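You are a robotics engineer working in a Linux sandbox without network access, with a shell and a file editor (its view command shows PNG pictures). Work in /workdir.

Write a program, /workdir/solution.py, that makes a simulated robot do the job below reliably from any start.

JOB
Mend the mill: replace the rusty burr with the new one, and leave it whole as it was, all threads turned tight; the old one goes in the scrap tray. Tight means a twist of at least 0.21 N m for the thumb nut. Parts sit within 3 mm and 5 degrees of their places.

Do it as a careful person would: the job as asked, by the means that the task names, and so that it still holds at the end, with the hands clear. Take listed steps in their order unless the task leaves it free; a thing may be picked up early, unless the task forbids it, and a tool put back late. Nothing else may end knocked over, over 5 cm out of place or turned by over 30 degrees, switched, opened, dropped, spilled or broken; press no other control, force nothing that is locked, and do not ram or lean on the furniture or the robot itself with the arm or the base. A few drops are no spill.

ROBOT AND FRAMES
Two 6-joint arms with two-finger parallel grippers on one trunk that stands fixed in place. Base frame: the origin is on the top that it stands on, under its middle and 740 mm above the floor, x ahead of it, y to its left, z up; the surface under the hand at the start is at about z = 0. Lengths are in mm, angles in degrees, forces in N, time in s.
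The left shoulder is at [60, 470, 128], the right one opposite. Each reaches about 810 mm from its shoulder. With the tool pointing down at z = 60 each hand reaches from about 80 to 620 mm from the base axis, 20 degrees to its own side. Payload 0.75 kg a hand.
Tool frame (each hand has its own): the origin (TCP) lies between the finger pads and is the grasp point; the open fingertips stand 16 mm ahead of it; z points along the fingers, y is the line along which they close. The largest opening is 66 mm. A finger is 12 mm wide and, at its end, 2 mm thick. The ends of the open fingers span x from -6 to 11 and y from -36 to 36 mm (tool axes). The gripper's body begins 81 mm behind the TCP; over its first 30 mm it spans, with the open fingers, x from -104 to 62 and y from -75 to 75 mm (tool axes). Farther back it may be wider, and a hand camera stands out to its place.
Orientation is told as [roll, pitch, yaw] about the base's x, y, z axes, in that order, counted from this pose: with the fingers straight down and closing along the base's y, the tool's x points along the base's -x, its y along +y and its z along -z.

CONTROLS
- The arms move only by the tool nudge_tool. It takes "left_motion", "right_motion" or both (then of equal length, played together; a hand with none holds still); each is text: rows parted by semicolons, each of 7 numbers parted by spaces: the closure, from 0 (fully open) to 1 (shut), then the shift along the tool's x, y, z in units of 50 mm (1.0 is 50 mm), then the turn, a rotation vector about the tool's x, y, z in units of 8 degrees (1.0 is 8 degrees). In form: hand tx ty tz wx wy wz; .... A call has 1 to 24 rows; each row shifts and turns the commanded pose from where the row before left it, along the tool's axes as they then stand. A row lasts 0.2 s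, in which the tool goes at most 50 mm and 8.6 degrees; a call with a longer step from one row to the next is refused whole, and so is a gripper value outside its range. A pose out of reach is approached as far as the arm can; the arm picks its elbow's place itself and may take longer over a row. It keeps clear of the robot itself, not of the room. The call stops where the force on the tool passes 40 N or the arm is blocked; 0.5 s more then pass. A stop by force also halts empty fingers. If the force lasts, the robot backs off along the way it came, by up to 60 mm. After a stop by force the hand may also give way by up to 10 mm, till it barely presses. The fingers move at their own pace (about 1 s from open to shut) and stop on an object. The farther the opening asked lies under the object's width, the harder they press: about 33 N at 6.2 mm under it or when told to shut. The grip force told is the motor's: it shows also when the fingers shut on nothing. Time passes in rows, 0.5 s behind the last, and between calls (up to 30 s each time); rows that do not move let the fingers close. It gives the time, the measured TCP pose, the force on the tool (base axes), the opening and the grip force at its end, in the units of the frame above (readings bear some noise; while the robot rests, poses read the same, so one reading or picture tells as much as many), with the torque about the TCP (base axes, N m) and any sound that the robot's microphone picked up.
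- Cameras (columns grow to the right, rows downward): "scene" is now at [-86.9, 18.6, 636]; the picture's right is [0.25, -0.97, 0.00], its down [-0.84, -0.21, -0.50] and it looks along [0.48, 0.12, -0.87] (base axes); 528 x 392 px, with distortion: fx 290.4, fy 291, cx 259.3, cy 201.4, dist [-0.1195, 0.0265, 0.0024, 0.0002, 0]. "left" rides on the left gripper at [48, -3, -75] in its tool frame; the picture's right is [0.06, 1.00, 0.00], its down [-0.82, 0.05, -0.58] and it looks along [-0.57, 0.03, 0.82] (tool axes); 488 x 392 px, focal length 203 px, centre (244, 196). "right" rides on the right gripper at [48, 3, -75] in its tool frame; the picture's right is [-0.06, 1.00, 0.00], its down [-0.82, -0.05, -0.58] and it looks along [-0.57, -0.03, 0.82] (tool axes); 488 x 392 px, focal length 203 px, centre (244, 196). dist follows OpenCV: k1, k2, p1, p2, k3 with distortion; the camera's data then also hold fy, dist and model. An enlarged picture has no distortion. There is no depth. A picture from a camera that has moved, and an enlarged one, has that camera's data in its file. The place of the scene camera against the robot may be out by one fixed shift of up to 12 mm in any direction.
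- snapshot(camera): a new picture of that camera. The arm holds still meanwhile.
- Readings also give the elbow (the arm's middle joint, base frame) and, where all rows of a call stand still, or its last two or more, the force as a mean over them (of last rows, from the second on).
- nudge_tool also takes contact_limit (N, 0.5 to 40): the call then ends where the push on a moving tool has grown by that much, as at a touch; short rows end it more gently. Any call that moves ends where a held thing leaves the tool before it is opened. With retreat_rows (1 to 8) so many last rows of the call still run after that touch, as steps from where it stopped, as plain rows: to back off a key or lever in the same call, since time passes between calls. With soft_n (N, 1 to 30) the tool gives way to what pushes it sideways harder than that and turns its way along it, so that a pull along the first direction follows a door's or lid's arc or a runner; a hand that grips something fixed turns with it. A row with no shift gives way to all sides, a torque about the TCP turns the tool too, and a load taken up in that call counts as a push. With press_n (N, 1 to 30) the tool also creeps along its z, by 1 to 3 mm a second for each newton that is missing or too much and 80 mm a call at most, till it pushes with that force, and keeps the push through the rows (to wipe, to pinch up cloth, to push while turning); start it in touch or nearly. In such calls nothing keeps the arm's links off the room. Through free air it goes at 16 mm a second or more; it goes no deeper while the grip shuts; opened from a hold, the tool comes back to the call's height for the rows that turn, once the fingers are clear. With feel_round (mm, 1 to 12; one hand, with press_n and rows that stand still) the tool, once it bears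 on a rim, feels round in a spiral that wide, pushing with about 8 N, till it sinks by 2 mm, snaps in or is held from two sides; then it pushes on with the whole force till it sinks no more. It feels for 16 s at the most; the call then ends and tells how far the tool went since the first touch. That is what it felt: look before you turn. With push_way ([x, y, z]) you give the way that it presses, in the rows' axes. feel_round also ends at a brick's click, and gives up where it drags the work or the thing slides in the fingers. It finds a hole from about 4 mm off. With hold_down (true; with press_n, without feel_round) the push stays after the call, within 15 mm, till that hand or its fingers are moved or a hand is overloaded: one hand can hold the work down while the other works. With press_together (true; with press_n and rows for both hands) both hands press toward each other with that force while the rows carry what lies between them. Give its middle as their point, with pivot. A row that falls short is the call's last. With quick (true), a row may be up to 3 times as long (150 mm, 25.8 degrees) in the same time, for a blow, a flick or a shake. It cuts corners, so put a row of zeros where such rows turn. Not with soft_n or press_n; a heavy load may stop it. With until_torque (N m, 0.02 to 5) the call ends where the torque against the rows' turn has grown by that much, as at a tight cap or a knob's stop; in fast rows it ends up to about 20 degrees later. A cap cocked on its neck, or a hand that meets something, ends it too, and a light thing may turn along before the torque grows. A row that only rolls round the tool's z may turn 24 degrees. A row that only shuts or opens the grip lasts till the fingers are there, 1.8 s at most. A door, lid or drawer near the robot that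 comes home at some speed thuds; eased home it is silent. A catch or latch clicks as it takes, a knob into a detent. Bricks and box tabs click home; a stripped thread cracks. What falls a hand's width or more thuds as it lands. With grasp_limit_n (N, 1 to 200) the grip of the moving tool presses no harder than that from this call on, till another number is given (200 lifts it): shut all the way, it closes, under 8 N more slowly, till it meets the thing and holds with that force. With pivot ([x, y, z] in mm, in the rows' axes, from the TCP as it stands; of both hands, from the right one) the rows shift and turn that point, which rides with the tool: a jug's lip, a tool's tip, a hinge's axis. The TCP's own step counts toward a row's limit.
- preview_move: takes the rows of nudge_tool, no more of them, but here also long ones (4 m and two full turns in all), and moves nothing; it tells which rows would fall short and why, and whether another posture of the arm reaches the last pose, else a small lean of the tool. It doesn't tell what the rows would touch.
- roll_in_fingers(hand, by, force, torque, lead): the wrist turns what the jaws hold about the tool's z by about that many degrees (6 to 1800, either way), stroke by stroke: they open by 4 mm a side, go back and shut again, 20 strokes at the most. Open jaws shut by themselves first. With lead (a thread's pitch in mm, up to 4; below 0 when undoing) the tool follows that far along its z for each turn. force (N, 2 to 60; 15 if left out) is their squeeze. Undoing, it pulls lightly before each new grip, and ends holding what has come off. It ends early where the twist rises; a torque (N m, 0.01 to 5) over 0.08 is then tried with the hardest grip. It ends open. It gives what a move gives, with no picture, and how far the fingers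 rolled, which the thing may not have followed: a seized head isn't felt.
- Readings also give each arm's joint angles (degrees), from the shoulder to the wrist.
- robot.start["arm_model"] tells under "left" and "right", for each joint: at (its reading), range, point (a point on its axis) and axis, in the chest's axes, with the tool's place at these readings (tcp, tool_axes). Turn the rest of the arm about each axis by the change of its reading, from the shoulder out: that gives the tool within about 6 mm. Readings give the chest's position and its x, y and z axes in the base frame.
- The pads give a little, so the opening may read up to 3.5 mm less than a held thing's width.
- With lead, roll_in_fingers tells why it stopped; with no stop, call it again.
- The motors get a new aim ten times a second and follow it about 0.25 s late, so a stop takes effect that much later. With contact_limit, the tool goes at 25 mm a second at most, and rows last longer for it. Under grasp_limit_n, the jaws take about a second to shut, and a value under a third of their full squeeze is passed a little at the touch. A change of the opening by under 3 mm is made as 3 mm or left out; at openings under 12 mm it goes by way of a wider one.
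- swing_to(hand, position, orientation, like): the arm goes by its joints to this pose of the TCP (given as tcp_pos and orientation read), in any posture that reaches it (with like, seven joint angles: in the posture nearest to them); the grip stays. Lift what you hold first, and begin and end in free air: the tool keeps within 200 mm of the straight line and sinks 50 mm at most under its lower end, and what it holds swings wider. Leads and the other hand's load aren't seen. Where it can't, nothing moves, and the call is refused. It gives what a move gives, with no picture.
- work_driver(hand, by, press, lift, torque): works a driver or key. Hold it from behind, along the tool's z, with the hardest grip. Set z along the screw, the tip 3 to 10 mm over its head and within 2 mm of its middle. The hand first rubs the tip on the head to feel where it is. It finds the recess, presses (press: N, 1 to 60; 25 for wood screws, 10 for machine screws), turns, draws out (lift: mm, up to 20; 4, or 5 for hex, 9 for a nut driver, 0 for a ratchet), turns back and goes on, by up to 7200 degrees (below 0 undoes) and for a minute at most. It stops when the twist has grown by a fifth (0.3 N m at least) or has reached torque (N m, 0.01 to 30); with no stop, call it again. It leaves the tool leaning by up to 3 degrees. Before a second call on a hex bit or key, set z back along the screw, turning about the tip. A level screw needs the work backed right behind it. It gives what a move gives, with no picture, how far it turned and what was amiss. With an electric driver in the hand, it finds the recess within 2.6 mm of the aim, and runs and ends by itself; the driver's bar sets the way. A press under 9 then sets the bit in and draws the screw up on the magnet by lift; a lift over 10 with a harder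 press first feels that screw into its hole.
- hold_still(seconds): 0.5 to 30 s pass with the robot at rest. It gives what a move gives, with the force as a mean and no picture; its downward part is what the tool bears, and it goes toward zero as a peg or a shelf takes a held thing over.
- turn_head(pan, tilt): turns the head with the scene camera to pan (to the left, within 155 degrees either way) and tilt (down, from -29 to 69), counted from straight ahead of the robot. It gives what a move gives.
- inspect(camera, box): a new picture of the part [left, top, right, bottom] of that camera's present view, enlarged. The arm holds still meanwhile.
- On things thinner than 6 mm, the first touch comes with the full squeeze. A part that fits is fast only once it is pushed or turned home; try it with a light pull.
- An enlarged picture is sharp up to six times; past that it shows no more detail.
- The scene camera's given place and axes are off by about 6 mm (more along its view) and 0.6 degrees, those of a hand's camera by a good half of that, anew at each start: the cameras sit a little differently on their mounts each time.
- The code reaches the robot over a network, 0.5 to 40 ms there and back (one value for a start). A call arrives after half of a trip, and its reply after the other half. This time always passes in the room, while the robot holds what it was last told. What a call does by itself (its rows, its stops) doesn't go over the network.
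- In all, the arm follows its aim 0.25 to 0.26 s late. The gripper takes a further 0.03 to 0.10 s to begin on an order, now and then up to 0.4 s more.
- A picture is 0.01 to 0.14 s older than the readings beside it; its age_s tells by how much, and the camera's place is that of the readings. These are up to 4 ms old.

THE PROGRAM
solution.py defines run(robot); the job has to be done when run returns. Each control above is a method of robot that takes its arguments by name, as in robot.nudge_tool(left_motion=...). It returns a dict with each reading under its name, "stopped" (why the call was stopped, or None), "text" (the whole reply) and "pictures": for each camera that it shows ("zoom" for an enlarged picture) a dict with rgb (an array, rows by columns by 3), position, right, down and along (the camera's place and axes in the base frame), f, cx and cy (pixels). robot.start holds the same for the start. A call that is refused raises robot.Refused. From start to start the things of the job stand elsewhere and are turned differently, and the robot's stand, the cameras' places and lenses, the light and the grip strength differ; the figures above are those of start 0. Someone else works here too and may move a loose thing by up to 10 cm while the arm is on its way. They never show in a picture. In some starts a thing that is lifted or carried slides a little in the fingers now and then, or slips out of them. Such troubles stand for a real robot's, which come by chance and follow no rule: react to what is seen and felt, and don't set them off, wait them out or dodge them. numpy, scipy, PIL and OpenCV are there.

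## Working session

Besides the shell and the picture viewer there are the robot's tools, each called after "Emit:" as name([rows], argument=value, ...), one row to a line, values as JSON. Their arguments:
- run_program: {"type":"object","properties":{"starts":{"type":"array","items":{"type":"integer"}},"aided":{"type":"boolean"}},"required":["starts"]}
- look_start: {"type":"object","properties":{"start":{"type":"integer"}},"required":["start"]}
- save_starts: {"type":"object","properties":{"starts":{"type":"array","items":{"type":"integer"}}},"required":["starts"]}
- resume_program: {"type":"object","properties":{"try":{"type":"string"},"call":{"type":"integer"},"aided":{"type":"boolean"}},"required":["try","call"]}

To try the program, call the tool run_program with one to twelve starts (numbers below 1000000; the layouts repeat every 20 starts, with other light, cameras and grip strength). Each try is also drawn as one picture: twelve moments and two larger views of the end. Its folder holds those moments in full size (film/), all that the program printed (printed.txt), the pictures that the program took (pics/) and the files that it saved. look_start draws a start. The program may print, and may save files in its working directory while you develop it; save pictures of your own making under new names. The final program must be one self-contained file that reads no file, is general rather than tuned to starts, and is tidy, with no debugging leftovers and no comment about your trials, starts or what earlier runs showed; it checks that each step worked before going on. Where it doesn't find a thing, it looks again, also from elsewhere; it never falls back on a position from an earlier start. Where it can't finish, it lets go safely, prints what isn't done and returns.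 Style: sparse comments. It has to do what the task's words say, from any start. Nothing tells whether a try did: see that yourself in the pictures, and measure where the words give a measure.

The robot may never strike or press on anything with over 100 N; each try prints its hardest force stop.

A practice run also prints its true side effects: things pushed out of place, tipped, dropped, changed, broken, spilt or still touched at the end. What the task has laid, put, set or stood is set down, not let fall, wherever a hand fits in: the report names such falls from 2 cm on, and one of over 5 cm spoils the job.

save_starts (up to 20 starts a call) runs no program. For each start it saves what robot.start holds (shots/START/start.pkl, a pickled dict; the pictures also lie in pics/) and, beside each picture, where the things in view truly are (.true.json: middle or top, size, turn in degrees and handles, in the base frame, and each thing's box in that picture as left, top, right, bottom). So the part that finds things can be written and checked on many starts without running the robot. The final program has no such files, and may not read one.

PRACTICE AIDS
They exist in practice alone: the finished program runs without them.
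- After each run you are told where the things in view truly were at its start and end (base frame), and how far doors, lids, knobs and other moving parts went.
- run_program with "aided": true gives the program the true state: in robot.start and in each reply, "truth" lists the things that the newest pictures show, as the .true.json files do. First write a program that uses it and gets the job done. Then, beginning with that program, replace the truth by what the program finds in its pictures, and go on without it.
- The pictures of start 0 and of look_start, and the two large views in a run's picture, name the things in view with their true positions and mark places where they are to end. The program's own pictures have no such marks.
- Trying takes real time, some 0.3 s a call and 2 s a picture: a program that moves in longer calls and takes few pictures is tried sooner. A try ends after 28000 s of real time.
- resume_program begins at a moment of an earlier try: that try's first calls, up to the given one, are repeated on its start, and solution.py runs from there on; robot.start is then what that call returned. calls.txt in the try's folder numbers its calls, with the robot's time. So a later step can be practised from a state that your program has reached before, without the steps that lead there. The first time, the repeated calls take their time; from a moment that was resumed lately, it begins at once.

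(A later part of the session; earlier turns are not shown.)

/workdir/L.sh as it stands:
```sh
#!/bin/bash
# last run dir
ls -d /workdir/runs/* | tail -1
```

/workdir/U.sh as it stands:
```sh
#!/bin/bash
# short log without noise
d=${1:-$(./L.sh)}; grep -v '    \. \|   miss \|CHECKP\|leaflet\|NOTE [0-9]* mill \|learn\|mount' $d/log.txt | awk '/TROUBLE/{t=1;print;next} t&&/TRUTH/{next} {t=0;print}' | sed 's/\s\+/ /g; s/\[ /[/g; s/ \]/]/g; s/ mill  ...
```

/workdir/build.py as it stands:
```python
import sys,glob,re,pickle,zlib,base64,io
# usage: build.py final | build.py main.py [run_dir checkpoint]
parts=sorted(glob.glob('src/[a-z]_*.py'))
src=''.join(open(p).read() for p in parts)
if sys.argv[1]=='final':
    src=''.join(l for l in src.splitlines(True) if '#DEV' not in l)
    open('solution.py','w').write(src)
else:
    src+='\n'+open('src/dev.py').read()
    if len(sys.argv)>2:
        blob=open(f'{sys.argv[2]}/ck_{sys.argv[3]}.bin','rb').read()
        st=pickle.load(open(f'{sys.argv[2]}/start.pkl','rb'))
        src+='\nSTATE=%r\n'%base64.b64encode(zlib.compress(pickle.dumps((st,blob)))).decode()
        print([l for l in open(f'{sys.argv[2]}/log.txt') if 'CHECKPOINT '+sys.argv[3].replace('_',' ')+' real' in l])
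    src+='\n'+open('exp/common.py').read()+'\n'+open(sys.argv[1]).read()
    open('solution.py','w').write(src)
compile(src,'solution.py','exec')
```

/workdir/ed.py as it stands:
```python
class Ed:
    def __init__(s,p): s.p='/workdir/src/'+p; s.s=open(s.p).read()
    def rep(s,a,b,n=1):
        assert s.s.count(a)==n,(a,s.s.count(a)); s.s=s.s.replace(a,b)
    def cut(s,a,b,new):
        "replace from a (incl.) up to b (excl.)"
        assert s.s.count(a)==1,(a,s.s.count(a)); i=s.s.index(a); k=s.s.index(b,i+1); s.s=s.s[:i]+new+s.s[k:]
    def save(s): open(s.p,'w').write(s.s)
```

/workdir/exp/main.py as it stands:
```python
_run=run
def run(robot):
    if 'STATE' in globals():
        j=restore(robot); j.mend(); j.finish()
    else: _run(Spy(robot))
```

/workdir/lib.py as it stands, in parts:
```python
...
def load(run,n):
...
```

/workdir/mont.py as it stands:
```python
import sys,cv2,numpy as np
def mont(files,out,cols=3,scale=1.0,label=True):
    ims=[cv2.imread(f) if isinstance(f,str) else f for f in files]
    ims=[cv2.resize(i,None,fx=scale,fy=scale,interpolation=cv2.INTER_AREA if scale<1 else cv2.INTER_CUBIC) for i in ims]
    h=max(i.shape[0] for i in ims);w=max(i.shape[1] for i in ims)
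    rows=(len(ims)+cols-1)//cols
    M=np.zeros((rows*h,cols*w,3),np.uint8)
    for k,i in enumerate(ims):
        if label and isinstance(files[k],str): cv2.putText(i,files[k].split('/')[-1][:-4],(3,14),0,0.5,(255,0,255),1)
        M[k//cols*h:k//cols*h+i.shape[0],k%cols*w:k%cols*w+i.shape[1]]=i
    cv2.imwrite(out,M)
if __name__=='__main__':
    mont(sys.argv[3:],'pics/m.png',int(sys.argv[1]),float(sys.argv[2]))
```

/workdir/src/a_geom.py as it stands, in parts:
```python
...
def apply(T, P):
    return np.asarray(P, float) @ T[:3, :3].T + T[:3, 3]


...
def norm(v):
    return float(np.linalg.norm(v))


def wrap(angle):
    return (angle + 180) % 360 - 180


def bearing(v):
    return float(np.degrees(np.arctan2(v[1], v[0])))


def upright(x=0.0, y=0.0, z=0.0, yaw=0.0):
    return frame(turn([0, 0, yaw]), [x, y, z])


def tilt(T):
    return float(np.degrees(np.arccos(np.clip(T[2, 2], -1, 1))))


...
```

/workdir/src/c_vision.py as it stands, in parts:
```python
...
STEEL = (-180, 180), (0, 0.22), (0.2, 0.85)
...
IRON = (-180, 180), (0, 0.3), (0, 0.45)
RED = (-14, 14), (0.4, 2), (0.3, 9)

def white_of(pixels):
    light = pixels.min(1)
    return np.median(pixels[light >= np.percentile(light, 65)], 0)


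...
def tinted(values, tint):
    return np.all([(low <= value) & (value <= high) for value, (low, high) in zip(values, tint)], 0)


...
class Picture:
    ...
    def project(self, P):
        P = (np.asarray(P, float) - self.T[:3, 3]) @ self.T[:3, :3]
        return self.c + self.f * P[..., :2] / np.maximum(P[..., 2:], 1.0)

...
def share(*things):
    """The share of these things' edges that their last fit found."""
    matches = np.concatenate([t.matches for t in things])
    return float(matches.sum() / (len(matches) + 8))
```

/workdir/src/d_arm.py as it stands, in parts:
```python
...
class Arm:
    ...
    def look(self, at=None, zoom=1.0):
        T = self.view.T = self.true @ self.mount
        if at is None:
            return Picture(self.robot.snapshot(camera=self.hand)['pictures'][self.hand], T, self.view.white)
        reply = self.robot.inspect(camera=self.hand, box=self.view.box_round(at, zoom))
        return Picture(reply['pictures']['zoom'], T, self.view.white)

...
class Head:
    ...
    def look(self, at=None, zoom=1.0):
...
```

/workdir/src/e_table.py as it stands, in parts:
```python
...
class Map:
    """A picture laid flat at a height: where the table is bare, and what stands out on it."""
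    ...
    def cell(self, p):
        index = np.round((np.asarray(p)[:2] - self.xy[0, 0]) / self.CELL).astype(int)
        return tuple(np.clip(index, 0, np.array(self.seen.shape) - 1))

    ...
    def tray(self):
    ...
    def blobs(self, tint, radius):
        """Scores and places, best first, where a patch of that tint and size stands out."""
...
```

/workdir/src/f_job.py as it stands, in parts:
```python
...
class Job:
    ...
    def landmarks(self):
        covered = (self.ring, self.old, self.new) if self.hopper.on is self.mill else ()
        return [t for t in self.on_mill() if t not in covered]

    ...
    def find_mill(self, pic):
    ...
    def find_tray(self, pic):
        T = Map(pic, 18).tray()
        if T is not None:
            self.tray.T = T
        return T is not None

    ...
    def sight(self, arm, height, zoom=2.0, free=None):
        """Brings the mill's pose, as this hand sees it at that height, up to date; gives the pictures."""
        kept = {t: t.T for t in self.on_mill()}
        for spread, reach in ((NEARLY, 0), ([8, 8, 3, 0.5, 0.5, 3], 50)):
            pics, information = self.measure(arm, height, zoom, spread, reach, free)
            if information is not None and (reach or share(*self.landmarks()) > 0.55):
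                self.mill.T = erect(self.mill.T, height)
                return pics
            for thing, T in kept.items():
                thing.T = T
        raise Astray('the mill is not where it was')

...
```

```bash
cd /workdir && cat > t19.py <<'EOF'
from lib import *
import json,sys,lib
lib.log=lambda *a:None; lib.note=lambda *a,**k:None; lib.show=lambda *a:None
class R:
    Refused=Exception
    def __init__(s,st): s.start=st
    def snapshot(s,camera): return s.start
    def inspect(s,camera,box):
        p=Picture(s.start['pictures'][camera]); l,t,r,b=box; k=p.w/(r-l)
        rgb=cv2.resize(p.rgb[t:b,l:r],None,fx=k,fy=k,interpolation=cv2.INTER_CUBIC); d=s.start['pictures'][camera]
        return {'pictures':{'zoom':dict(d,rgb=rgb,f=p.f*k,cx=(p.c[0]+.5-l)*k,cy=(p.c[1]+.5-t)*k,dist=None)}}
for n in list(range(20))+list(range(1000,1060)):
    st=pickle.load(open(f'shots/{n}/start.pkl','rb')); tr={t['name']:t for t in json.load(open(f'shots/{n}/pics/000_scene.true.json'))['things']} if 0 else None
    J=json.load(open(f'shots/{n}/pics/000_scene.true.json')); J=J if isinstance(J,list) else J.get('things',J)
    tr={t['name']:t for t in J}
    j=Job(R(st)); pic=j.head.look(); ok=j.find_mill(pic); okt=j.find_tray(pic)
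    m=tr['coffee mill']; e=j.mill.T[:2,3]-m['centre'][:2]; ey=wrap(bearing(j.mill.T[:3,0])-m['yaw'])
    M=Map(pic,18); s='%d mill %s %.0f %.0f crank %.2f'%(n,ok,norm(e),ey,share(j.hopper))
    t=tr.get('scrap tray') or tr.get('mill scrap')
    if t:
        inside=apply(upright(*t['centre'][:2]+e,0,t['yaw']),[*product(range(-40,41,8),range(-30,31,6),[0])]); c=np.array([M.colour[M.cell(p)] for p in inside])
        s+=' tray %s %.0f sat %s'%(okt,norm(j.tray.T[:2,3]-t['centre'][:2]-e),np.percentile(c,[2,50]))
    if 'new burr' in tr:
        B=sorted(Map(pic,14).blobs(STEEL,19),key=lambda b:-b[0]); top=Map(pic).top
        B=[b for b in B if top[M.cell(b[1])]]
        s+=' burr rank %s'%[k for k,b in enumerate(B) if norm(b[1]-tr['new burr']['centre'][:2]-e)<25]
    print(s,flush=True)
EOF
timeout 570 python3 t19.py > /tmp/t19.txt 2>&1; awk '{printf "%s%s", $0, (NR%2?" | ":"\n")}' /tmp/t19.txt | sed 's/True/T/g; s/crank/hop/g'
```

```text
Traceback (most recent call last): |   File "/workdir/t19.py", line 21, in <module>
KeyError: 'centre' | 
```

```bash
cd /workdir && sed -i "s/t=tr.get('scrap tray') or tr.get('mill scrap')/t=tr.get('scrap tray')/" t19.py && timeout 570 python3 t19.py > /tmp/t19.txt 2>&1; awk '{printf "%s%s", $0, (NR%2?" | ":"\n")}' /tmp/t19.txt | sed 's/True/T/g; s/crank/hop/g'
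```

```text
0 mill T 3 1 hop 0.58 burr rank [0] | 1 mill T 9 0 hop 0.61 burr rank [0]
2 mill T 15 0 hop 0.48 tray T 5 sat [0.53 0.62] burr rank [0] | 3 mill T 4 -0 hop 0.52 tray T 2 sat [0.49 0.57] burr rank [0]
4 mill T 11 1 hop 0.45 tray T 2 sat [0.55 0.65] burr rank [0] | 5 mill T 8 1 hop 0.44 tray T 1 sat [0.45 0.54] burr rank [0]
6 mill T 16 -0 hop 0.48 tray T 5 sat [0.54 0.62] burr rank [0] | 7 mill T 8 -0 hop 0.47 tray T 3 sat [0.53 0.62] burr rank [0]
8 mill T 9 0 hop 0.57 tray T 3 sat [0.46 0.57] burr rank [0] | 9 mill T 4 0 hop 0.50 tray T 4 sat [0.5  0.57] burr rank [0]
10 mill T 13 -0 hop 0.51 tray T 5 sat [0.49 0.58] burr rank [0] | 11 mill T 13 -1 hop 0.55 tray T 5 sat [0.51 0.59] burr rank [0]
12 mill T 8 0 hop 0.63 tray T 4 sat [0.51 0.59] burr rank [0] | 13 mill T 13 1 hop 0.61 tray T 3 sat [0.46 0.56] burr rank [0]
14 mill T 18 0 hop 0.43 tray T 1 sat [0.53 0.63] burr rank [0] | 15 mill T 5 -1 hop 0.60 burr rank [1]
16 mill T 7 -0 hop 0.53 tray T 6 sat [0.53 0.59] burr rank [0] | 17 mill T 14 -1 hop 0.55 tray T 5 sat [0.49 0.59] burr rank [0]
18 mill T 2 0 hop 0.50 tray T 1 sat [0.5 0.6] burr rank [0] | 19 mill T 15 0 hop 0.49 tray T 6 sat [0.51 0.57] burr rank [0]
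1000 mill T 15 0 hop 0.62 tray T 2 sat [0.42 0.54] burr rank [0] | 1001 mill T 14 -1 hop 0.51 burr rank [0]
1002 mill T 7 -0 hop 0.52 tray T 4 sat [0.52 0.61] burr rank [0] | 1003 mill T 3 -1 hop 0.48 tray T 4 sat [0.42 0.51] burr rank [0]
1004 mill T 6 0 hop 0.55 tray T 1 sat [0.51 0.63] burr rank [0] | 1005 mill T 12 1 hop 0.49 tray T 1 sat [0.43 0.51] burr rank [0]
1006 mill T 3 1 hop 0.54 tray T 3 sat [0.57 0.64] burr rank [0] | 1007 mill T 10 -0 hop 0.52 tray T 3 sat [0.53 0.61] burr rank [0]
1008 mill False 5 -0 hop 0.37 burr rank [2] | 1009 mill T 10 -0 hop 0.46 tray T 6 sat [0.48 0.57] burr rank [0]
1010 mill T 10 -0 hop 0.50 tray T 5 sat [0.48 0.57] burr rank [0] | 1011 mill T 10 -1 hop 0.50 tray T 5 sat [0.52 0.59] burr rank [0]
1012 mill T 6 -0 hop 0.61 tray T 4 sat [0.5  0.59] burr rank [0] | 1013 mill T 5 -0 hop 0.51 tray T 4 sat [0.49 0.59] burr rank [0]
1014 mill T 8 -0 hop 0.50 tray T 4 sat [0.53 0.63] burr rank [1] | 1015 mill T 11 -0 hop 0.52 burr rank [0]
1016 mill T 17 -0 hop 0.47 tray T 4 sat [0.51 0.56] burr rank [0] | 1017 mill T 9 0 hop 0.55 tray T 2 sat [0.52 0.62] burr rank [0]
1018 mill T 9 0 hop 0.53 tray T 3 sat [0.48 0.59] burr rank [0] | 1019 mill T 7 0 hop 0.54 tray T 4 sat [0.54 0.6 ] burr rank [3]
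1020 mill T 8 1 hop 0.52 tray T 1 sat [0.44 0.52] burr rank [0] | 1021 mill T 13 -0 hop 0.40 burr rank [0]
1022 mill T 15 -0 hop 0.57 tray T 4 sat [0.52 0.61] burr rank [0] | 1023 mill T 13 -1 hop 0.53 tray T 5 sat [0.47 0.55] burr rank [2]
1024 mill T 4 0 hop 0.50 tray T 4 sat [0.52 0.62] burr rank [1] | 1025 mill T 10 1 hop 0.50 tray T 0 sat [0.44 0.53] burr rank [0]
1026 mill T 5 1 hop 0.46 tray T 1 sat [0.53 0.62] burr rank [1] | 1027 mill T 9 -1 hop 0.44 tray T 6 sat [0.52 0.6 ] burr rank [0]
1028 mill T 9 0 hop 0.65 burr rank [0] | 1029 mill T 7 0 hop 0.58 tray T 3 sat [0.51 0.59] burr rank [0]
1030 mill T 6 -0 hop 0.57 tray T 4 sat [0.5  0.58] burr rank [0] | 1031 mill T 8 -1 hop 0.44 tray T 6 sat [0.55 0.62] burr rank [0]
1032 mill T 3 1 hop 0.42 tray T 5 sat [0.53 0.61] burr rank [0] | 1033 mill T 12 1 hop 0.58 tray T 1 sat [0.43 0.55] burr rank [0]
1034 mill T 11 -1 hop 0.57 tray T 4 sat [0.55 0.64] burr rank [0] | 1035 mill T 19 -0 hop 0.57 burr rank [0]
1036 mill T 8 0 hop 0.54 tray T 3 sat [0.5  0.56] burr rank [0] | 1037 mill T 11 -0 hop 0.41 tray T 3 sat [0.55 0.64] burr rank [0]
1038 mill T 5 1 hop 0.42 tray T 1 sat [0.51 0.61] burr rank [0] | 1039 mill T 10 1 hop 0.46 tray T 4 sat [0.51 0.6 ] burr rank [0]
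1040 mill T 6 0 hop 0.50 burr rank [0] | 1041 mill T 8 1 hop 0.58 tray T 1 sat [0.49 0.59] burr rank [0]
1042 mill T 7 0 hop 0.56 tray T 2 sat [0.52 0.6 ] burr rank [0] | 1043 mill T 6 -0 hop 0.44 tray T 3 sat [0.52 0.59] burr rank [0]
1044 mill T 10 1 hop 0.47 tray T 1 sat [0.55 0.65] burr rank [0] | 1045 mill T 9 0 hop 0.56 tray T 2 sat [0.46 0.55] burr rank [0]
1046 mill T 10 1 hop 0.58 tray T 3 sat [0.53 0.61] burr rank [1] | 1047 mill T 2 -1 hop 0.53 tray T 5 sat [0.52 0.62] burr rank [0]
1048 mill T 1 1 hop 0.57 tray T 1 sat [0.47 0.58] burr rank [0] | 1049 mill T 3 0 hop 0.58 tray T 4 sat [0.49 0.57] burr rank [0]
1050 mill T 14 -0 hop 0.54 tray T 5 sat [0.52 0.58] burr rank [0] | 1051 mill T 14 -0 hop 0.53 tray T 5 sat [0.53 0.6 ] burr rank []
1052 mill T 5 1 hop 0.59 tray T 1 sat [0.53 0.61] burr rank [0] | 1053 mill T 20 0 hop 0.57 tray T 2 sat [0.47 0.59] burr rank [0]
1054 mill T 11 -1 hop 0.57 tray T 4 sat [0.51 0.61] burr rank [1] | 1055 mill T 4 0 hop 0.55 burr rank [0]
1056 mill T 12 1 hop 0.53 tray T 3 sat [0.53 0.59] burr rank [0] | 1057 mill T 7 0 hop 0.54 tray T 1 sat [0.5  0.61] burr rank [0]
1058 mill T 7 1 hop 0.43 tray T 1 sat [0.5 0.6] burr rank [0] | 1059 mill T 12 0 hop 0.55 tray T 3 sat [0.52 0.58] burr rank [0]
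```

```bash
cd /workdir && cat > /tmp/e3.py <<'EOF'
from ed import Ed
e=Ed('c_vision.py')
e.rep("RED = (-14, 14), (0.4, 2), (0.3, 9)","RED = (-14, 14), (0.22, 2), (0.3, 9)")
e.save()
EOF
python3 /tmp/e3.py; cat > t20.py <<'EOF'
from lib import *
import json,sys
ims=[];bad=[]
for n in list(range(20))+list(range(1000,1060)):
    st=pickle.load(open(f'shots/{n}/start.pkl','rb'))
    J=json.load(open(f'shots/{n}/pics/000_scene.true.json')); J=J if isinstance(J,list) else J.get('things',J)
    tr={t['name']:t for t in J}
    pic=Picture(st['pictures']['scene']); M=Map(pic,18); T=M.tray()
    t=tr['mill scrap']; c=[v for k,v in t.items() if k in('top','centre')][0]
    e=99 if T is None else norm(T[:2,3]-c[:2])
    if e>22: bad.append((n,round(e)))
    if n in (1051,1019,1008,1023):
        M=Map(pic,14); b=tr['new burr']['centre']; i,j=M.cell(b); uv=pic.project(b).astype(int)
        ims.append(np.hstack([cv2.resize(pic.rgb[uv[1]-30:uv[1]+30,uv[0]-30:uv[0]+30,::-1],(240,240),interpolation=cv2.INTER_CUBIC),cv2.resize(np.dstack([M.tinted(STEEL),M.room<6,M.light<0.3])[i-25:i+25,j-25:j+25][::-1,::-1].astype(np.uint8)*255,(240,240),interpolation=0)]))
        print(n,[(round(s,2),xy) for s,xy in M.blobs(STEEL,19)[:6]],b,M.colour[i-3:i+4,j],M.light[i-3:i+4,j])
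print(bad)
cv2.imwrite('pics/m.png',np.vstack([np.hstack(ims[:2]),np.hstack(ims[2:])]))
EOF
python3 t20.py
```

```text
1008 [(0.85, array([697., 637.])), (0.76, array([592., 436.])), (0.67, array([697., 157.])), (0.66, array([592., 244.])), (0.61, array([ 199., -500.])), (0.6, array([622., -29.]))] [222.0, 277.0, 23.0] [0.05 0.05 0.06 0.07 0.08 0.07 0.05] [0.52 0.5  0.47 0.43 0.41 0.45 0.53]
1019 [(0.74, array([ 589., -725.])), (0.74, array([634.,  37.])), (0.64, array([ 616., -227.])), (0.61, array([637., 262.])), (0.61, array([ 631., -155.])), (0.6, array([649., 157.]))] [304.0, 273.0, 20.0] [0.14 0.16 0.18 0.18 0.17 0.13 0.12] [0.74 0.73 0.71 0.7  0.73 0.79 0.83]
1023 [(0.76, array([262., -47.])), (0.74, array([664.,  49.])), (0.74, array([649., 235.])), (0.73, array([364., 166.])), (0.65, array([253., 277.])), (0.64, array([514., 193.]))] [256.0, 286.0, 23.0] [0.01 0.01 0.01 0.02 0.02 0.02 0.02] [0.57 0.6  0.62 0.61 0.59 0.58 0.62]
1051 [(0.96, array([697., 292.])), (0.7, array([655., 343.])), (0.7, array([325., 142.])), (0.68, array([271.,  61.])), (0.67, array([ 583., -119.])), (0.63, array([610., 154.]))] [320.0, 131.0, 23.0] [0.01 0.   0.01 0.01 0.01 0.01 0.01] [0.51 0.58 0.64 0.7  0.73 0.75 0.77]
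[]
```

View /workdir/pics/m.png

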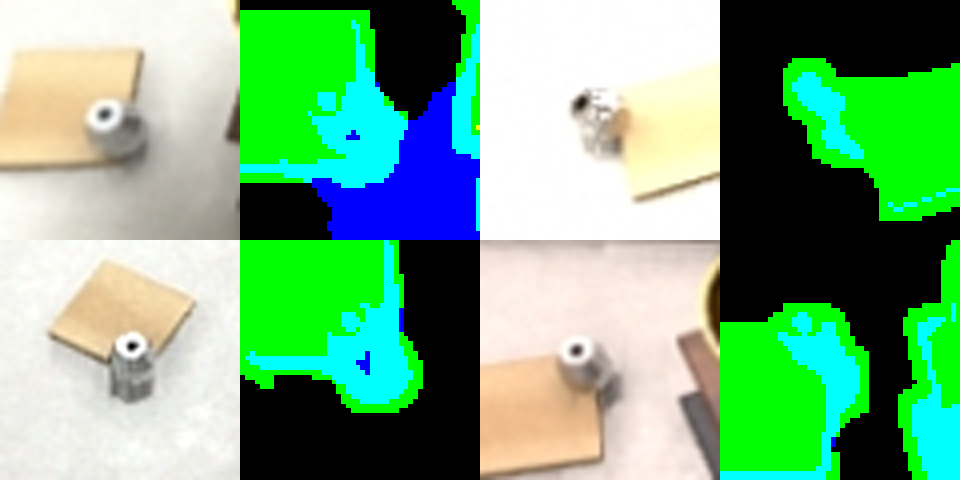

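```bash
cd /workdir && cat > t21.py <<'EOF'
from lib import *
rows=[]
for n in list(range(20))+list(range(1000,1060)):
    st=pickle.load(open(f'shots/{n}/start.pkl','rb')); r=[n]
    for c in ('scene','left','right'):
        im=st['pictures'][c]['rgb'].astype(np.float32); w=white_of(im.reshape(-1,3)); g=im.mean(2)
        hp=g-cv2.GaussianBlur(g,(0,0),1.0); noise=np.median(np.abs(hp))*1.48
        sharp=np.percentile(np.abs(hp),99.5)/np.percentile(np.abs(g-cv2.GaussianBlur(g,(0,0),4)),99.5)
        r+=[w.mean(),(im.min(2)>250).mean(),noise,sharp,w.max()/w.min()]
    rows.append(r)
R=np.array(rows)
for k,c in enumerate(('scene','left','right')):
    for j,name in enumerate(('white','clip','noise','sharp','cast')):
        v=R[:,1+5*k+j]; o=np.argsort(v)
        print(c,name,'lo',[(int(R[i,0]),round(float(v[i]),2)) for i in o[:3]],'hi',[(int(R[i,0]),round(float(v[i]),2)) for i in o[::-1][:3]],'med %.2f'%np.median(v))
EOF
python3 t21.py
```

```text
scene white lo [(1035, 189.33), (1053, 190.67), (13, 191.0)] hi [(1019, 255.0), (1050, 254.67), (11, 252.0)] med 220.00
scene clip lo [(3, 0.0), (2, 0.0), (13, 0.0)] hi [(1019, 0.27), (1050, 0.24), (11, 0.17)] med 0.00
scene noise lo [(1024, 0.92), (1037, 0.93), (1014, 0.96)] hi [(1003, 2.82), (1023, 2.62), (1049, 2.48)] med 1.51
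scene sharp lo [(5, 0.37), (1038, 0.37), (1016, 0.38)] hi [(1019, 0.58), (3, 0.57), (1017, 0.56)] med 0.46
scene cast lo [(1019, 1.0), (1050, 1.0), (1049, 1.01)] hi [(1053, 1.25), (1048, 1.17), (18, 1.17)] med 1.07
left white lo [(12, 173.0), (1036, 183.67), (1012, 186.0)] hi [(1023, 254.67), (1035, 252.0), (1031, 251.33)] med 224.83
left clip lo [(0, 0.0), (1, 0.0), (2, 0.0)] hi [(1023, 0.3), (1031, 0.14), (1035, 0.11)] med 0.00
left noise lo [(1035, 0.67), (1030, 0.7), (12, 0.71)] hi [(1025, 2.34), (1045, 2.32), (19, 2.31)] med 1.37
left sharp lo [(1048, 0.27), (4, 0.27), (1035, 0.29)] hi [(1040, 0.64), (3, 0.64), (5, 0.64)] med 0.43
left cast lo [(1023, 1.0), (13, 1.01), (1004, 1.01)] hi [(1012, 1.2), (15, 1.2), (1030, 1.19)] med 1.07
right white lo [(1009, 176.33), (1036, 182.0), (1057, 182.33)] hi [(1022, 254.33), (1014, 253.0), (1045, 252.67)] med 217.17
right clip lo [(1, 0.0), (2, 0.0), (7, 0.0)] hi [(1022, 0.22), (1014, 0.17), (1045, 0.17)] med 0.00
right noise lo [(1022, 0.73), (1017, 0.74), (1011, 0.77)] hi [(1058, 2.4), (1040, 2.39), (17, 2.39)] med 1.28
right sharp lo [(13, 0.25), (1014, 0.28), (0, 0.29)] hi [(1031, 0.68), (2, 0.68), (1000, 0.67)] med 0.46
right cast lo [(1022, 1.0), (1051, 1.0), (1018, 1.01)] hi [(1015, 1.25), (1053, 1.22), (1057, 1.22)] med 1.09
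```

```bash
cd /workdir && cat > /tmp/e4.py <<'EOF'
from ed import Ed
e=Ed('f_job.py')
e.rep("""            if information is not None and (reach or share(*self.landmarks()) > 0.55):
""","""            stands = tilt(self.mill.T) < 3 and abs(self.mill.T[2, 3]) < 6
            if information is not None and (stands if reach else share(*self.landmarks()) > 0.55):
""")
e.save()
EOF
python3 /tmp/e4.py; python3 build.py exp/main.py
```

```text
(no output)
```

Emit:
run_program(starts=[1019,1023,1035,1022,1014,1048,1036,1040], aided=true)

```text
start 1019: the program ran to its end; ended at 971 s after 611 calls; force stops 0; side effects: none; picture: runs/044_start1019/film.png
truly, at the start (base frame, mm): coffee mill middle [296.0, 18.0, 99.0], turned -102.0 degrees; new burr middle [304.0, 273.0, 20.0], turned -163.0 degrees; ring burr middle [296.0, 18.0, 110.0], turned -102.0 degrees; bean hopper middle [296.0, 18.0, 145.0], turned -102.0 degrees; mill crank middle [287.0, -23.0, 196.0], turned -102.0 degrees; thumb nut middle [296.0, 18.0, 196.0], turned -102.0 degrees; rusty burr middle [296.0, 18.0, 111.0], turned -102.0 degrees; mill scrap top [336.0, -166.0, 4.0], turned -91.0 degrees; scrap tray middle [336.0, -166.0, 12.0], turned -91.0 degrees; spare part board middle [301.0, 213.0, 5.0], turned -71.0 degrees; coffee mill leaflet middle [535.0, -73.0, 133.0], turned -96.0 degrees
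truly, at the end (base frame, mm): coffee mill middle [296.0, 18.0, 99.0], turned -102.0 degrees; new burr middle [296.0, 18.0, 111.0], turned 26.0 degrees; ring burr middle [295.0, 18.0, 110.0], turned -103.0 degrees; bean hopper middle [294.0, 19.0, 145.0], turned -102.0 degrees; mill crank middle [238.0, -167.0, 14.0], turned 60.0 degrees; thumb nut middle [80.0, 110.0, 8.0], turned 160.0 degrees; rusty burr middle [340.0, -172.0, 18.0], turned -169.0 degrees; mill scrap top [340.0, -173.0, 4.0], turned -88.0 degrees; small yellow t-shirt middle [348.0, -561.0, 32.0], its own corners (two of the hem, then the upper outer ends) [[269.0, -565.0, 1.0], [341.0, -557.0, 1.0], [397.0, -659.0, 1.0], [293.0, -484.0, 1.0]], the middle of its top edge [432.0, -583.0, 5.0], 21% lying open; spare part board middle [301.0, 213.0, 5.0], turned -71.0 degrees; scrap tray middle [340.0, -173.0, 12.0], turned -88.0 degrees
the crank needs another grip
the crank is out of reach
the hopper has shifted in the fingers
the hopper has shifted in the fingers
the hopper has shifted in the fingers
the crank is out of reach
the crank is out of reach
the crank is not where it was
the crank needs another grip
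the crank needs another grip
the crank needs another grip
the crank needs another grip
something is in the way of the fingers at the crank
the crank needs another grip
Not done: the crank is not in its place; the thumb nut is not in its place; the thumb nut is not tight

start 1023: the program ran to its end; ended at 791 s after 582 calls; force stops 0; side effects: none; picture: runs/044_start1023/film.png
truly, at the start (base frame, mm): coffee mill middle [317.0, 96.0, 99.0], turned -74.0 degrees; new burr middle [256.0, 286.0, 23.0], turned -53.0 degrees; ring burr middle [317.0, 96.0, 110.0], turned -74.0 degrees; bean hopper middle [317.0, 96.0, 145.0], turned -74.0 degrees; mill crank middle [328.0, 55.0, 196.0], turned -74.0 degrees; thumb nut middle [317.0, 96.0, 196.0], turned -74.0 degrees; rusty burr middle [317.0, 96.0, 111.0], turned -74.0 degrees; mill scrap top [326.0, -88.0, 4.0], turned -94.0 degrees; small yellow t-shirt middle [348.0, -461.0, 32.0], its own corners (two of the hem, then the upper outer ends) [[269.0, -465.0, 1.0], [341.0, -457.0, 1.0], [397.0, -559.0, 1.0], [293.0, -384.0, 1.0]], the middle of its top edge [432.0, -484.0, 5.0], 21% lying open; spare part board middle [295.0, 320.0, 5.0], turned -90.0 degrees; coffee mill leaflet middle [595.0, 24.0, 133.0], turned -83.0 degrees; scrap tray middle [326.0, -88.0, 12.0], turned -94.0 degrees
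truly, at the end (base frame, mm): coffee mill middle [317.0, 96.0, 99.0], turned -74.0 degrees; new burr middle [317.0, 96.0, 111.0], turned -57.0 degrees; ring burr middle [317.0, 96.0, 110.0], turned -74.0 degrees; bean hopper middle [316.0, 95.0, 145.0], turned -31.0 degrees; mill crank middle [328.0, 56.0, 196.0], turned -75.0 degrees; thumb nut middle [317.0, 96.0, 196.0], turned -166.0 degrees; rusty burr middle [323.0, -88.0, 18.0], turned -47.0 degrees; mill scrap top [326.0, -88.0, 4.0], turned -94.0 degrees; small yellow t-shirt middle [348.0, -461.0, 32.0], its own corners (two of the hem, then the upper outer ends) [[269.0, -465.0, 1.0], [341.0, -457.0, 1.0], [397.0, -559.0, 1.0], [293.0, -384.0, 1.0]], the middle of its top edge [432.0, -484.0, 5.0], 21% lying open; spare part board middle [295.0, 320.0, 5.0], turned -90.0 degrees
The mill is mended.

start 1035: the program ran to its end; ended at 769 s after 531 calls; force stops 0; side effects: none; picture: runs/044_start1035/film.png
truly, at the start (base frame, mm): coffee mill middle [276.0, 156.0, 99.0], turned -70.0 degrees; new burr middle [203.0, 357.0, 23.0], turned -63.0 degrees; ring burr middle [276.0, 156.0, 110.0], turned -70.0 degrees; bean hopper middle [276.0, 156.0, 145.0], turned -70.0 degrees; mill crank middle [291.0, 116.0, 196.0], turned -70.0 degrees; thumb nut middle [276.0, 156.0, 196.0], turned -70.0 degrees; rusty burr middle [276.0, 156.0, 111.0], turned -70.0 degrees; mill scrap top [317.0, -27.0, 4.0], turned -83.0 degrees; small yellow t-shirt middle [298.0, -461.0, 32.0], its own corners (two of the hem, then the upper outer ends) [[219.0, -465.0, 1.0], [291.0, -457.0, 1.0], [347.0, -559.0, 1.0], [243.0, -384.0, 1.0]], the middle of its top edge [382.0, -484.0, 5.0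], 21% lying open; spare part board middle [246.0, 327.0, 5.0], turned -74.0 degrees; coffee mill leaflet middle [526.0, 78.0, 133.0], turned -80.0 degrees
truly, at the end (base frame, mm): coffee mill middle [276.0, 156.0, 99.0], turned -70.0 degrees; new burr middle [277.0, 156.0, 111.0], turned 127.0 degrees; ring burr middle [276.0, 155.0, 110.0], turned -72.0 degrees; bean hopper middle [275.0, 155.0, 145.0], turned -81.0 degrees; mill crank middle [291.0, 116.0, 196.0], turned -71.0 degrees; thumb nut middle [276.0, 156.0, 196.0], turned -153.0 degrees; rusty burr middle [315.0, -27.0, 18.0], turned -23.0 degrees; mill scrap top [317.0, -27.0, 4.0], turned -83.0 degrees; small yellow t-shirt middle [298.0, -461.0, 32.0], its own corners (two of the hem, then the upper outer ends) [[219.0, -465.0, 1.0], [291.0, -457.0, 1.0], [347.0, -559.0, 1.0], [243.0, -384.0, 1.0]], the middle of its top edge [382.0, -484.0, 5.0], 21% lying open; spare part board middle [246.0, 327.0, 5.0], turned -74.0 degrees
the hopper is not in the fingers
The mill is mended.

start 1022: the program ran to its end; ended at 5696 s after 3860 calls; force stops 0; side effects: none; picture: runs/044_start1022/film.png
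truly, at the start (base frame, mm): coffee mill middle [195.0, -5.0, 99.0], turned -64.0 degrees; new burr middle [351.0, 196.0, 20.0], turned -45.0 degrees; ring burr middle [195.0, -5.0, 110.0], turned -64.0 degrees; bean hopper middle [195.0, -5.0, 145.0], turned -64.0 degrees; mill crank middle [214.0, -43.0, 196.0], turned -64.0 degrees; thumb nut middle [195.0, -5.0, 196.0], turned -64.0 degrees; rusty burr middle [195.0, -5.0, 111.0], turned -64.0 degrees; mill scrap top [315.0, -190.0, 4.0], turned -90.0 degrees; scrap tray middle [315.0, -190.0, 12.0], turned -90.0 degrees; spare part board middle [294.0, 220.0, 5.0], turned -90.0 degrees; coffee mill leaflet middle [577.0, 3.0, 133.0], turned -102.0 degrees
truly, at the end (base frame, mm): coffee mill middle [197.0, -3.0, 99.0], turned -73.0 degrees; new burr middle [196.0, -4.0, 111.0], turned -110.0 degrees; ring burr middle [196.0, -4.0, 110.0], turned 101.0 degrees; bean hopper middle [196.0, -4.0, 145.0], turned -66.0 degrees; mill crank middle [209.0, -45.0, 193.0], turned -73.0 degrees; thumb nut middle [196.0, -4.0, 197.0], turned 38.0 degrees; rusty burr middle [315.0, -185.0, 18.0], turned -143.0 degrees; mill scrap top [317.0, -185.0, 4.0], turned -90.0 degrees; small yellow t-shirt middle [348.0, -560.0, 31.0], its own corners (two of the hem, then the upper outer ends) [[269.0, -565.0, 1.0], [341.0, -557.0, 1.0], [397.0, -659.0, 1.0], [293.0, -484.0, 1.0]], the middle of its top edge [432.0, -583.0, 5.0], 21% lying open; spare part board middle [294.0, 220.0, 5.0], turned -90.0 degrees; scrap tray middle [317.0, -185.0, 12.0], turned -90.0 degrees
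stopped in row 10 (right hand): the held thing left the tool; the commanded pose is now the measured one
the thumb nut needs another grip
the thumb nut needs another grip
the fingers missed the thumb nut
the thumb nut was not found
the thumb nut was not found
the thumb nut is not where it was
the thumb nut was not found
Not done: the thumb nut is not in its place; the thumb nut is not tight

start 1014: the program ran to its end; ended at 907 s after 607 calls; force stops 0; side effects: none; picture: runs/044_start1014/film.png
truly, at the start (base frame, mm): coffee mill middle [204.0, -19.0, 99.0], turned -122.0 degrees; new burr middle [258.0, 172.0, 23.0], turned 141.0 degrees; ring burr middle [204.0, -19.0, 110.0], turned -122.0 degrees; bean hopper middle [204.0, -19.0, 145.0], turned -122.0 degrees; mill crank middle [182.0, -55.0, 196.0], turned -122.0 degrees; thumb nut middle [204.0, -19.0, 196.0], turned -122.0 degrees; rusty burr middle [204.0, -19.0, 111.0], turned -122.0 degrees; mill scrap top [279.0, -213.0, 4.0], turned -83.0 degrees; scrap tray middle [279.0, -213.0, 12.0], turned -83.0 degrees; coffee mill leaflet middle [516.0, -20.0, 133.0], turned -70.0 degrees; spare part board middle [260.0, 197.0, 5.0], turned -114.0 degrees
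truly, at the end (base frame, mm): coffee mill middle [204.0, -19.0, 99.0], turned -122.0 degrees; new burr middle [205.0, -18.0, 111.0], turned 133.0 degrees; ring burr middle [204.0, -19.0, 110.0], turned 110.0 degrees; bean hopper middle [204.0, -20.0, 145.0], turned -124.0 degrees; mill crank middle [181.0, -54.0, 196.0], turned -123.0 degrees; thumb nut middle [204.0, -19.0, 196.0], turned 81.0 degrees; rusty burr middle [280.0, -214.0, 18.0], turned 165.0 degrees; mill scrap top [280.0, -215.0, 4.0], turned -83.0 degrees; small yellow t-shirt middle [298.0, -611.0, 32.0], its own corners (two of the hem, then the upper outer ends) [[219.0, -615.0, 1.0], [291.0, -607.0, 1.0], [347.0, -709.0, 1.0], [244.0, -534.0, 1.0]], the middle of its top edge [382.0, -633.0, 5.0], 21% lying open; scrap tray middle [280.0, -215.0, 12.0], turned -83.0 degrees; spare part board middle [261.0, 198.0, 5.0], turned -114.0 degrees
the hopper has shifted in the fingers
The mill is mended.

start 1048: the program ran to its end; ended at 871 s after 589 calls; force stops 0; side effects: none; picture: runs/044_start1048/film.png
truly, at the start (base frame, mm): coffee mill middle [229.0, 107.0, 99.0], turned -98.0 degrees; new burr middle [222.0, 277.0, 23.0], turned -8.0 degrees; ring burr middle [229.0, 107.0, 110.0], turned -98.0 degrees; bean hopper middle [229.0, 107.0, 145.0], turned -98.0 degrees; mill crank middle [224.0, 65.0, 196.0], turned -98.0 degrees; thumb nut middle [229.0, 107.0, 196.0], turned -98.0 degrees; rusty burr middle [229.0, 107.0, 111.0], turned -98.0 degrees; mill scrap top [291.0, -74.0, 4.0], turned -71.0 degrees; small yellow t-shirt middle [298.0, -461.0, 32.0], its own corners (two of the hem, then the upper outer ends) [[219.0, -465.0, 1.0], [291.0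, -457.0, 1.0], [347.0, -559.0, 1.0], [243.0, -384.0, 1.0]], the middle of its top edge [382.0, -484.0, 5.0], 21% lying open; coffee mill leaflet middle [526.0, 169.0, 133.0], turned -88.0 degrees; spare part board middle [245.0, 320.0, 5.0], turned -90.0 degrees; scrap tray middle [291.0, -74.0, 12.0], turned -71.0 degrees
truly, at the end (base frame, mm): coffee mill middle [230.0, 107.0, 99.0], turned -98.0 degrees; new burr middle [230.0, 107.0, 111.0], turned 33.0 degrees; ring burr middle [230.0, 107.0, 110.0], turned -146.0 degrees; bean hopper middle [230.0, 107.0, 145.0], turned -98.0 degrees; mill crank middle [224.0, 65.0, 196.0], turned -98.0 degrees; thumb nut middle [230.0, 107.0, 196.0], turned 171.0 degrees; rusty burr middle [290.0, -74.0, 18.0], turned -51.0 degrees; mill scrap top [291.0, -74.0, 4.0], turned -71.0 degrees; small yellow t-shirt middle [298.0, -461.0, 32.0], its own corners (two of the hem, then the upper outer ends) [[219.0, -465.0, 1.0], [291.0, -457.0, 1.0], [347.0, -559.0, 1.0], [243.0, -384.0, 1.0]], the middle of its top edge [382.0, -484.0, 5.0], 21% lying open; spare part board middle [245.0, 320.0, 5.0], turned -90.0 degrees; coffee mill leaflet middle [526.0, 169.0, 133.0], turned -88.0 degrees
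the ring burr is not where it was
the hopper has shifted in the fingers
The mill is mended.

start 1036: the program ran to its end; ended at 844 s after 549 calls; force stops 0; side effects: none; picture: runs/044_start1036/film.png
truly, at the start (base frame, mm): coffee mill middle [261.0, 48.0, 99.0], turned -61.0 degrees; new burr middle [289.0, 246.0, 23.0], turned -39.0 degrees; ring burr middle [261.0, 48.0, 110.0], turned -61.0 degrees; bean hopper middle [261.0, 48.0, 145.0], turned -61.0 degrees; mill crank middle [282.0, 11.0, 196.0], turned -61.0 degrees; thumb nut middle [261.0, 48.0, 196.0], turned -61.0 degrees; rusty burr middle [261.0, 48.0, 111.0], turned -61.0 degrees; mill scrap top [291.0, -178.0, 4.0], turned -101.0 degrees; scrap tray middle [291.0, -178.0, 12.0], turned -101.0 degrees; spare part board middle [249.0, 237.0, 5.0], turned -73.0 degrees; coffee mill leaflet middle [536.0, -27.0, 133.0], turned -74.0 degrees
truly, at the end (base frame, mm): coffee mill middle [261.0, 48.0, 99.0], turned -61.0 degrees; new burr middle [261.0, 47.0, 111.0], turned -95.0 degrees; ring burr middle [260.0, 48.0, 110.0], turned -63.0 degrees; bean hopper middle [261.0, 47.0, 145.0], turned -55.0 degrees; mill crank middle [281.0, 11.0, 196.0], turned -62.0 degrees; thumb nut middle [261.0, 48.0, 196.0], turned -173.0 degrees; rusty burr middle [291.0, -176.0, 18.0], turned -143.0 degrees; mill scrap top [291.0, -178.0, 4.0], turned -101.0 degrees; small yellow t-shirt middle [298.0, -561.0, 32.0], its own corners (two of the hem, then the upper outer ends) [[219.0, -565.0, 1.0], [291.0, -557.0, 1.0], [347.0, -659.0, 1.0], [243.0, -484.0, 1.0]], the middle of its top edge [382.0, -584.0, 5.0], 21% lying open; spare part board middle [249.0, 237.0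, 5.0], turned -73.0 degrees; scrap tray middle [291.0, -178.0, 12.0], turned -101.0 degrees
The mill is mended.

start 1040: the program ran to its end; ended at 781 s after 535 calls; force stops 0; side effects: none; picture: runs/044_start1040/film.png
truly, at the start (base frame, mm): coffee mill middle [216.0, 131.0, 99.0], turned -82.0 degrees; new burr middle [223.0, 348.0, 23.0], turned 4.0 degrees; ring burr middle [216.0, 131.0, 110.0], turned -82.0 degrees; bean hopper middle [216.0, 131.0, 145.0], turned -82.0 degrees; mill crank middle [222.0, 89.0, 196.0], turned -82.0 degrees; thumb nut middle [216.0, 131.0, 196.0], turned -82.0 degrees; rusty burr middle [216.0, 131.0, 111.0], turned -82.0 degrees; mill scrap top [301.0, -48.0, 4.0], turned -77.0 degrees; small yellow t-shirt middle [298.0, -461.0, 32.0], its own corners (two of the hem, then the upper outer ends) [[219.0, -465.0, 1.0], [291.0, -457.0, 1.0], [347.0, -559.0, 1.0], [243.0, -384.0, 1.0]], the middle of its top edge [382.0, -484.0, 5.0], 21% lying open; spare part board middle [252.0, 314.0, 5.0], turned -102.0 degrees; coffee mill leaflet middle [548.0, 131.0, 133.0], turned -95.0 degrees
truly, at the end (base frame, mm): coffee mill middle [216.0, 131.0, 99.0], turned -82.0 degrees; new burr middle [216.0, 131.0, 111.0], turned -137.0 degrees; ring burr middle [216.0, 131.0, 110.0], turned -32.0 degrees; bean hopper middle [216.0, 132.0, 145.0], turned -82.0 degrees; mill crank middle [221.0, 90.0, 196.0], turned -82.0 degrees; thumb nut middle [216.0, 131.0, 196.0], turned 173.0 degrees; rusty burr middle [300.0, -48.0, 18.0], turned -39.0 degrees; mill scrap top [301.0, -48.0, 4.0], turned -77.0 degrees; small yellow t-shirt middle [298.0, -461.0, 32.0], its own corners (two of the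 hem, then the upper outer ends) [[219.0, -465.0, 1.0], [291.0, -457.0, 1.0], [347.0, -559.0, 1.0], [243.0, -384.0, 1.0]], the middle of its top edge [382.0, -484.0, 5.0], 21% lying open; spare part board middle [251.0, 314.0, 5.0], turned -102.0 degrees
the ring burr is not where it was
The mill is mended.
```

```bash
cd /workdir; ./U.sh runs/044_start1019 130 | grep -v "tighten" | sed -n '1,400p' | grep -n "crank\|TROUBLE\|held hopper" | head -70
```

```text
1:[4] crank [0.36, 0.42, 0.71, 0.33]
33:[75] TRUTH crank [287.0, -24.0, 194.0] -101.00 4
36:[83] TRUTH crank [287.0, -24.0, 193.0] -102.00 5
38:[88] TRUTH crank [287.0, -24.0, 193.0] -102.00 5
41:[95] TRUTH crank [287.0, -24.0, 193.0] -102.00 5
43:[101] TRUTH crank [287.0, -24.0, 193.0] -102.00 5
46:[108] TRUTH crank [287.0, -24.0, 193.0] -102.00 5
48:[115] TRUTH crank [287.0, -24.0, 193.0] -102.00 5
51:[124] TRUTH crank [287.0, -24.0, 193.0] -102.00 5
57:[153] NOTE 40 sight all 0.69 mil 0.77 sha 0.62 hop 0.65 cra 0.73 [300.06 20.78 0.58] [-0.05 0.21 -101.74] crank [-0.3 -0.1 178.6 0
58:[153] TROUBLE Awkward the crank needs another grip crank
59:[153] TROUBLE Awkward the crank is out of reach crank
60:[159] NOTE 42 recognise crank 0.29 [525.84 845.21 37.47] 173.39 [(np.float64(0.26), 87), (np.float64(0.18), 4), (np.float64(0.17),
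61:[160] NOTE 43 recognise crank 0.27 [613.48 -807.2 5.94] 8.56 [(np.float64(0.17), 91), (0.18, 88), (0.19, 91), (0.27, 9), (0.25, 5)
62:[161] NOTE 44 recognise crank 0.55 [-62.75 -28.54 12.28] 87.49 
63:[162] NOTE 45 recognise crank 0.49 [-39.63 25.03 3.95] 8.97 
67:[185] held hopper 0.64 [0.36 0.95 0.65 -0.65 -0.62 0.] at [4.22 51.45 54.23]
114:[393] held hopper 0.25 [0. 0. 0. -0. 0. 0.] at [2.21 50.5 51.27]
115:[393] TROUBLE Stuck the hopper has shifted in the fingers hopper
116:[397] held hopper 0.31 [0. 0. 0. -0. 0. 0.] at [2.21 50.5 51.27]
121:[419] held hopper 0.37 [0. 0. 0. 0. 0. -0.] at [2.78 50.5 52.02]
122:[419] TROUBLE Stuck the hopper has shifted in the fingers hopper
123:[422] held hopper 0.64 [0.35 -7.03 7.57 8.87 0.18 1.04] at [3.14 43.47 59.59]
128:[442] held hopper 0.41 [0. 0. 0. -0. -0. 0.] at [3.33 50.5 52.39]
129:[442] TROUBLE Stuck the hopper has shifted in the fingers hopper
130:[445] held hopper 0.63 [-0.74 -4.96 5.57 6.42 -0.02 0.47] at [2.6 45.54 57.97]
135:[466] held hopper 0.62 [-0.32 -4.48 3.14 5.38 -0.21 -0.03] at [2.67 46.02 55.63]
137:[480] held hopper 0.62 [0.39 -0.06 1.7 0.48 0.39 0.04] at [3.07 45.96 57.33]
147:[492] TROUBLE Awkward the crank is out of reach crank
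148:[497] NOTE 78 recognise crank 0.47 [-42.76 42.01 14.2] 93.65 
149:[498] NOTE 79 recognise crank 0.39 [564.4 741.29 35.16] 178.68 [(np.float64(0.2), 83), (np.float64(0.23), 89), (np.float64(0.18), 
150:[499] NOTE 80 recognise crank 0.50 [432.76 -65.69 16.48] 97.84 [(np.float64(0.36), 80), (0.45, 92), (0.31, 82), (0.27, 174), (0.5,
151:[500] NOTE 81 recognise crank 0.43 [-38.78 23.89 2.98] 7.76 
152:[503] NOTE 82 recognise crank 0.43 [35.24 32.53 2.58] 7.57 
153:[504] NOTE 83 recognise crank 0.42 [514.19 922.5 5.66] 1.20 [(np.float64(0.37), 93), (np.float64(0.38), 95), (np.float64(0.33), 91
154:[505] NOTE 84 recognise crank 0.46 [739.38 781.72 37.58] 179.08 
155:[508] NOTE 85 recognise crank 0.54 [-66.97 112.33 14.25] 98.17 
156:[509] NOTE 86 recognise crank 0.54 [13.28 37.89 12.6] 82.70 
157:[510] NOTE 87 recognise crank 0.52 [453.36 -66.44 2.04] 2.36 [(np.float64(-0.12), 84), (np.float64(0.37), 82), (np.float64(0.36), 
158:[513] NOTE 88 recognise crank 0.48 [277.66 -43.54 105.36] 87.32 [(np.float64(0.2), 86), (0.34, 94), (0.48, 87), (np.float64(-0.2),
159:[514] NOTE 89 recognise crank 0.45 [464.67 922.12 36.73] 173.90 
160:[515] NOTE 90 recognise crank 0.52 [474.99 680.94 11.16] 74.75 
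161:[518] NOTE 91 recognise crank 0.55 [430.07 -51.93 35.07] 166.68 [(np.float64(0.3), 84), (np.float64(0.29), 84), (0.23, 84), (0.55,
162:[519] NOTE 92 recognise crank 0.33 [610.89 -846.98 4.42] 4.61 
163:[520] NOTE 93 recognise crank 0.49 [-68.58 83.68 10.6] 81.48 
164:[523] NOTE 94 recognise crank 0.45 [-62.67 -28.51 12.83] 86.87 
165:[524] NOTE 95 recognise crank 0.49 [565.4 742.19 35.5] 178.27 [(np.float64(0.19), 89), (np.float64(0.24), 88), (0.49, 178), (np.fl
166:[525] NOTE 96 recognise crank 0.30 [613.67 -797.52 11.97] 88.11 
167:[528] NOTE 97 recognise crank 0.17 [268.6 -492.39 2.12] 5.58 [(np.float64(0.12), 97), (np.float64(0.15), 96), (np.float64(0.17), 9
168:[529] NOTE 98 recognise crank 0.57 [248.71 99.1 36.42] 175.98 [(-0.3, 176), (0.03, 96), (0.22, 90), (0.04, 175), (0.1, 83), (0.57,
169:[530] NOTE 99 recognise crank 0.60 [466.8 131.58 0.51] 12.01 [(-0.3, 92), (0.6, 12), (0.09, 89), (-0.01, 96), (0.48, 73), (0.54, 7
170:[530] TROUBLE Awkward the crank is out of reach crank
171:[535] NOTE 101 recognise crank 0.43 [47. 12.62 4.05] 5.27 
172:[536] NOTE 102 recognise crank 0.51 [564.03 742.9 34.96] 177.98 [(np.float64(0.18), 81), (np.float64(0.2), 95), (np.float64(0.23),
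173:[537] NOTE 103 recognise crank 0.51 [433.23 -68.35 16.53] 96.76 [(np.float64(0.4), 79), (0.27, 175), (0.51, 97), (0.44, 4), (0.43,
174:[538] NOTE 104 recognise crank 0.44 [47.39 12.66 4.33] 5.73 
175:[541] NOTE 105 recognise crank 0.47 [36.3 31.89 2.25] 6.88 
176:[542] NOTE 106 recognise crank 0.43 [594.08 777.81 2.14] 3.07 [(np.float64(0.39), 102), (np.float64(0.4), 96), (0.3, 93), (np.floa
177:[543] NOTE 107 recognise crank 0.42 [731.23 780.6 41.56] 174.96 
178:[546] NOTE 108 recognise crank 0.53 [-68.16 104.99 13.4] 84.35 
179:[547] NOTE 109 recognise crank 0.58 [7.86 41.85 12.65] 80.05 
180:[548] NOTE 110 recognise crank 0.25 [623.34 -834.38 3.14] 2.92 
181:[552] NOTE 111 locate crank 0.22 [34.16 37.15 7.58] 74.71
182:[552] NOTE 112 recognise crank 0.42 [-44.62 -36.55 2.44] 2.19 
183:[552] TROUBLE Awkward the crank is not where it was crank
184:[558] NOTE 114 recognise crank 0.41 [-65.43 103.06 11.85] 84.18 
185:[559] NOTE 115 recognise crank 0.44 [-26.25 82.34 2.34] 3.39 [(np.float64(0.25), 94), (0.41, 96), (0.43, 85), (0.41, 83), (0.4, 10
186:[560] NOTE 116 recognise crank 0.61 [429.79 -22.25 35.15] 162.59 [(np.float64(-0.12), 85), (0.57, 10), (0.61, 163), (np.float64(0.
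187:[561] NOTE 117 recognise crank 0.68 [235.9 -209.51 3.26] 8.32 [(np.float64(-0.15), 86), (0.06, 96), (0.55, 175), (0.26, 169), (0.0
188:[565] NOTE 118 locate crank 0.41 [233.76 -205.53 -6.39] 13.76
```

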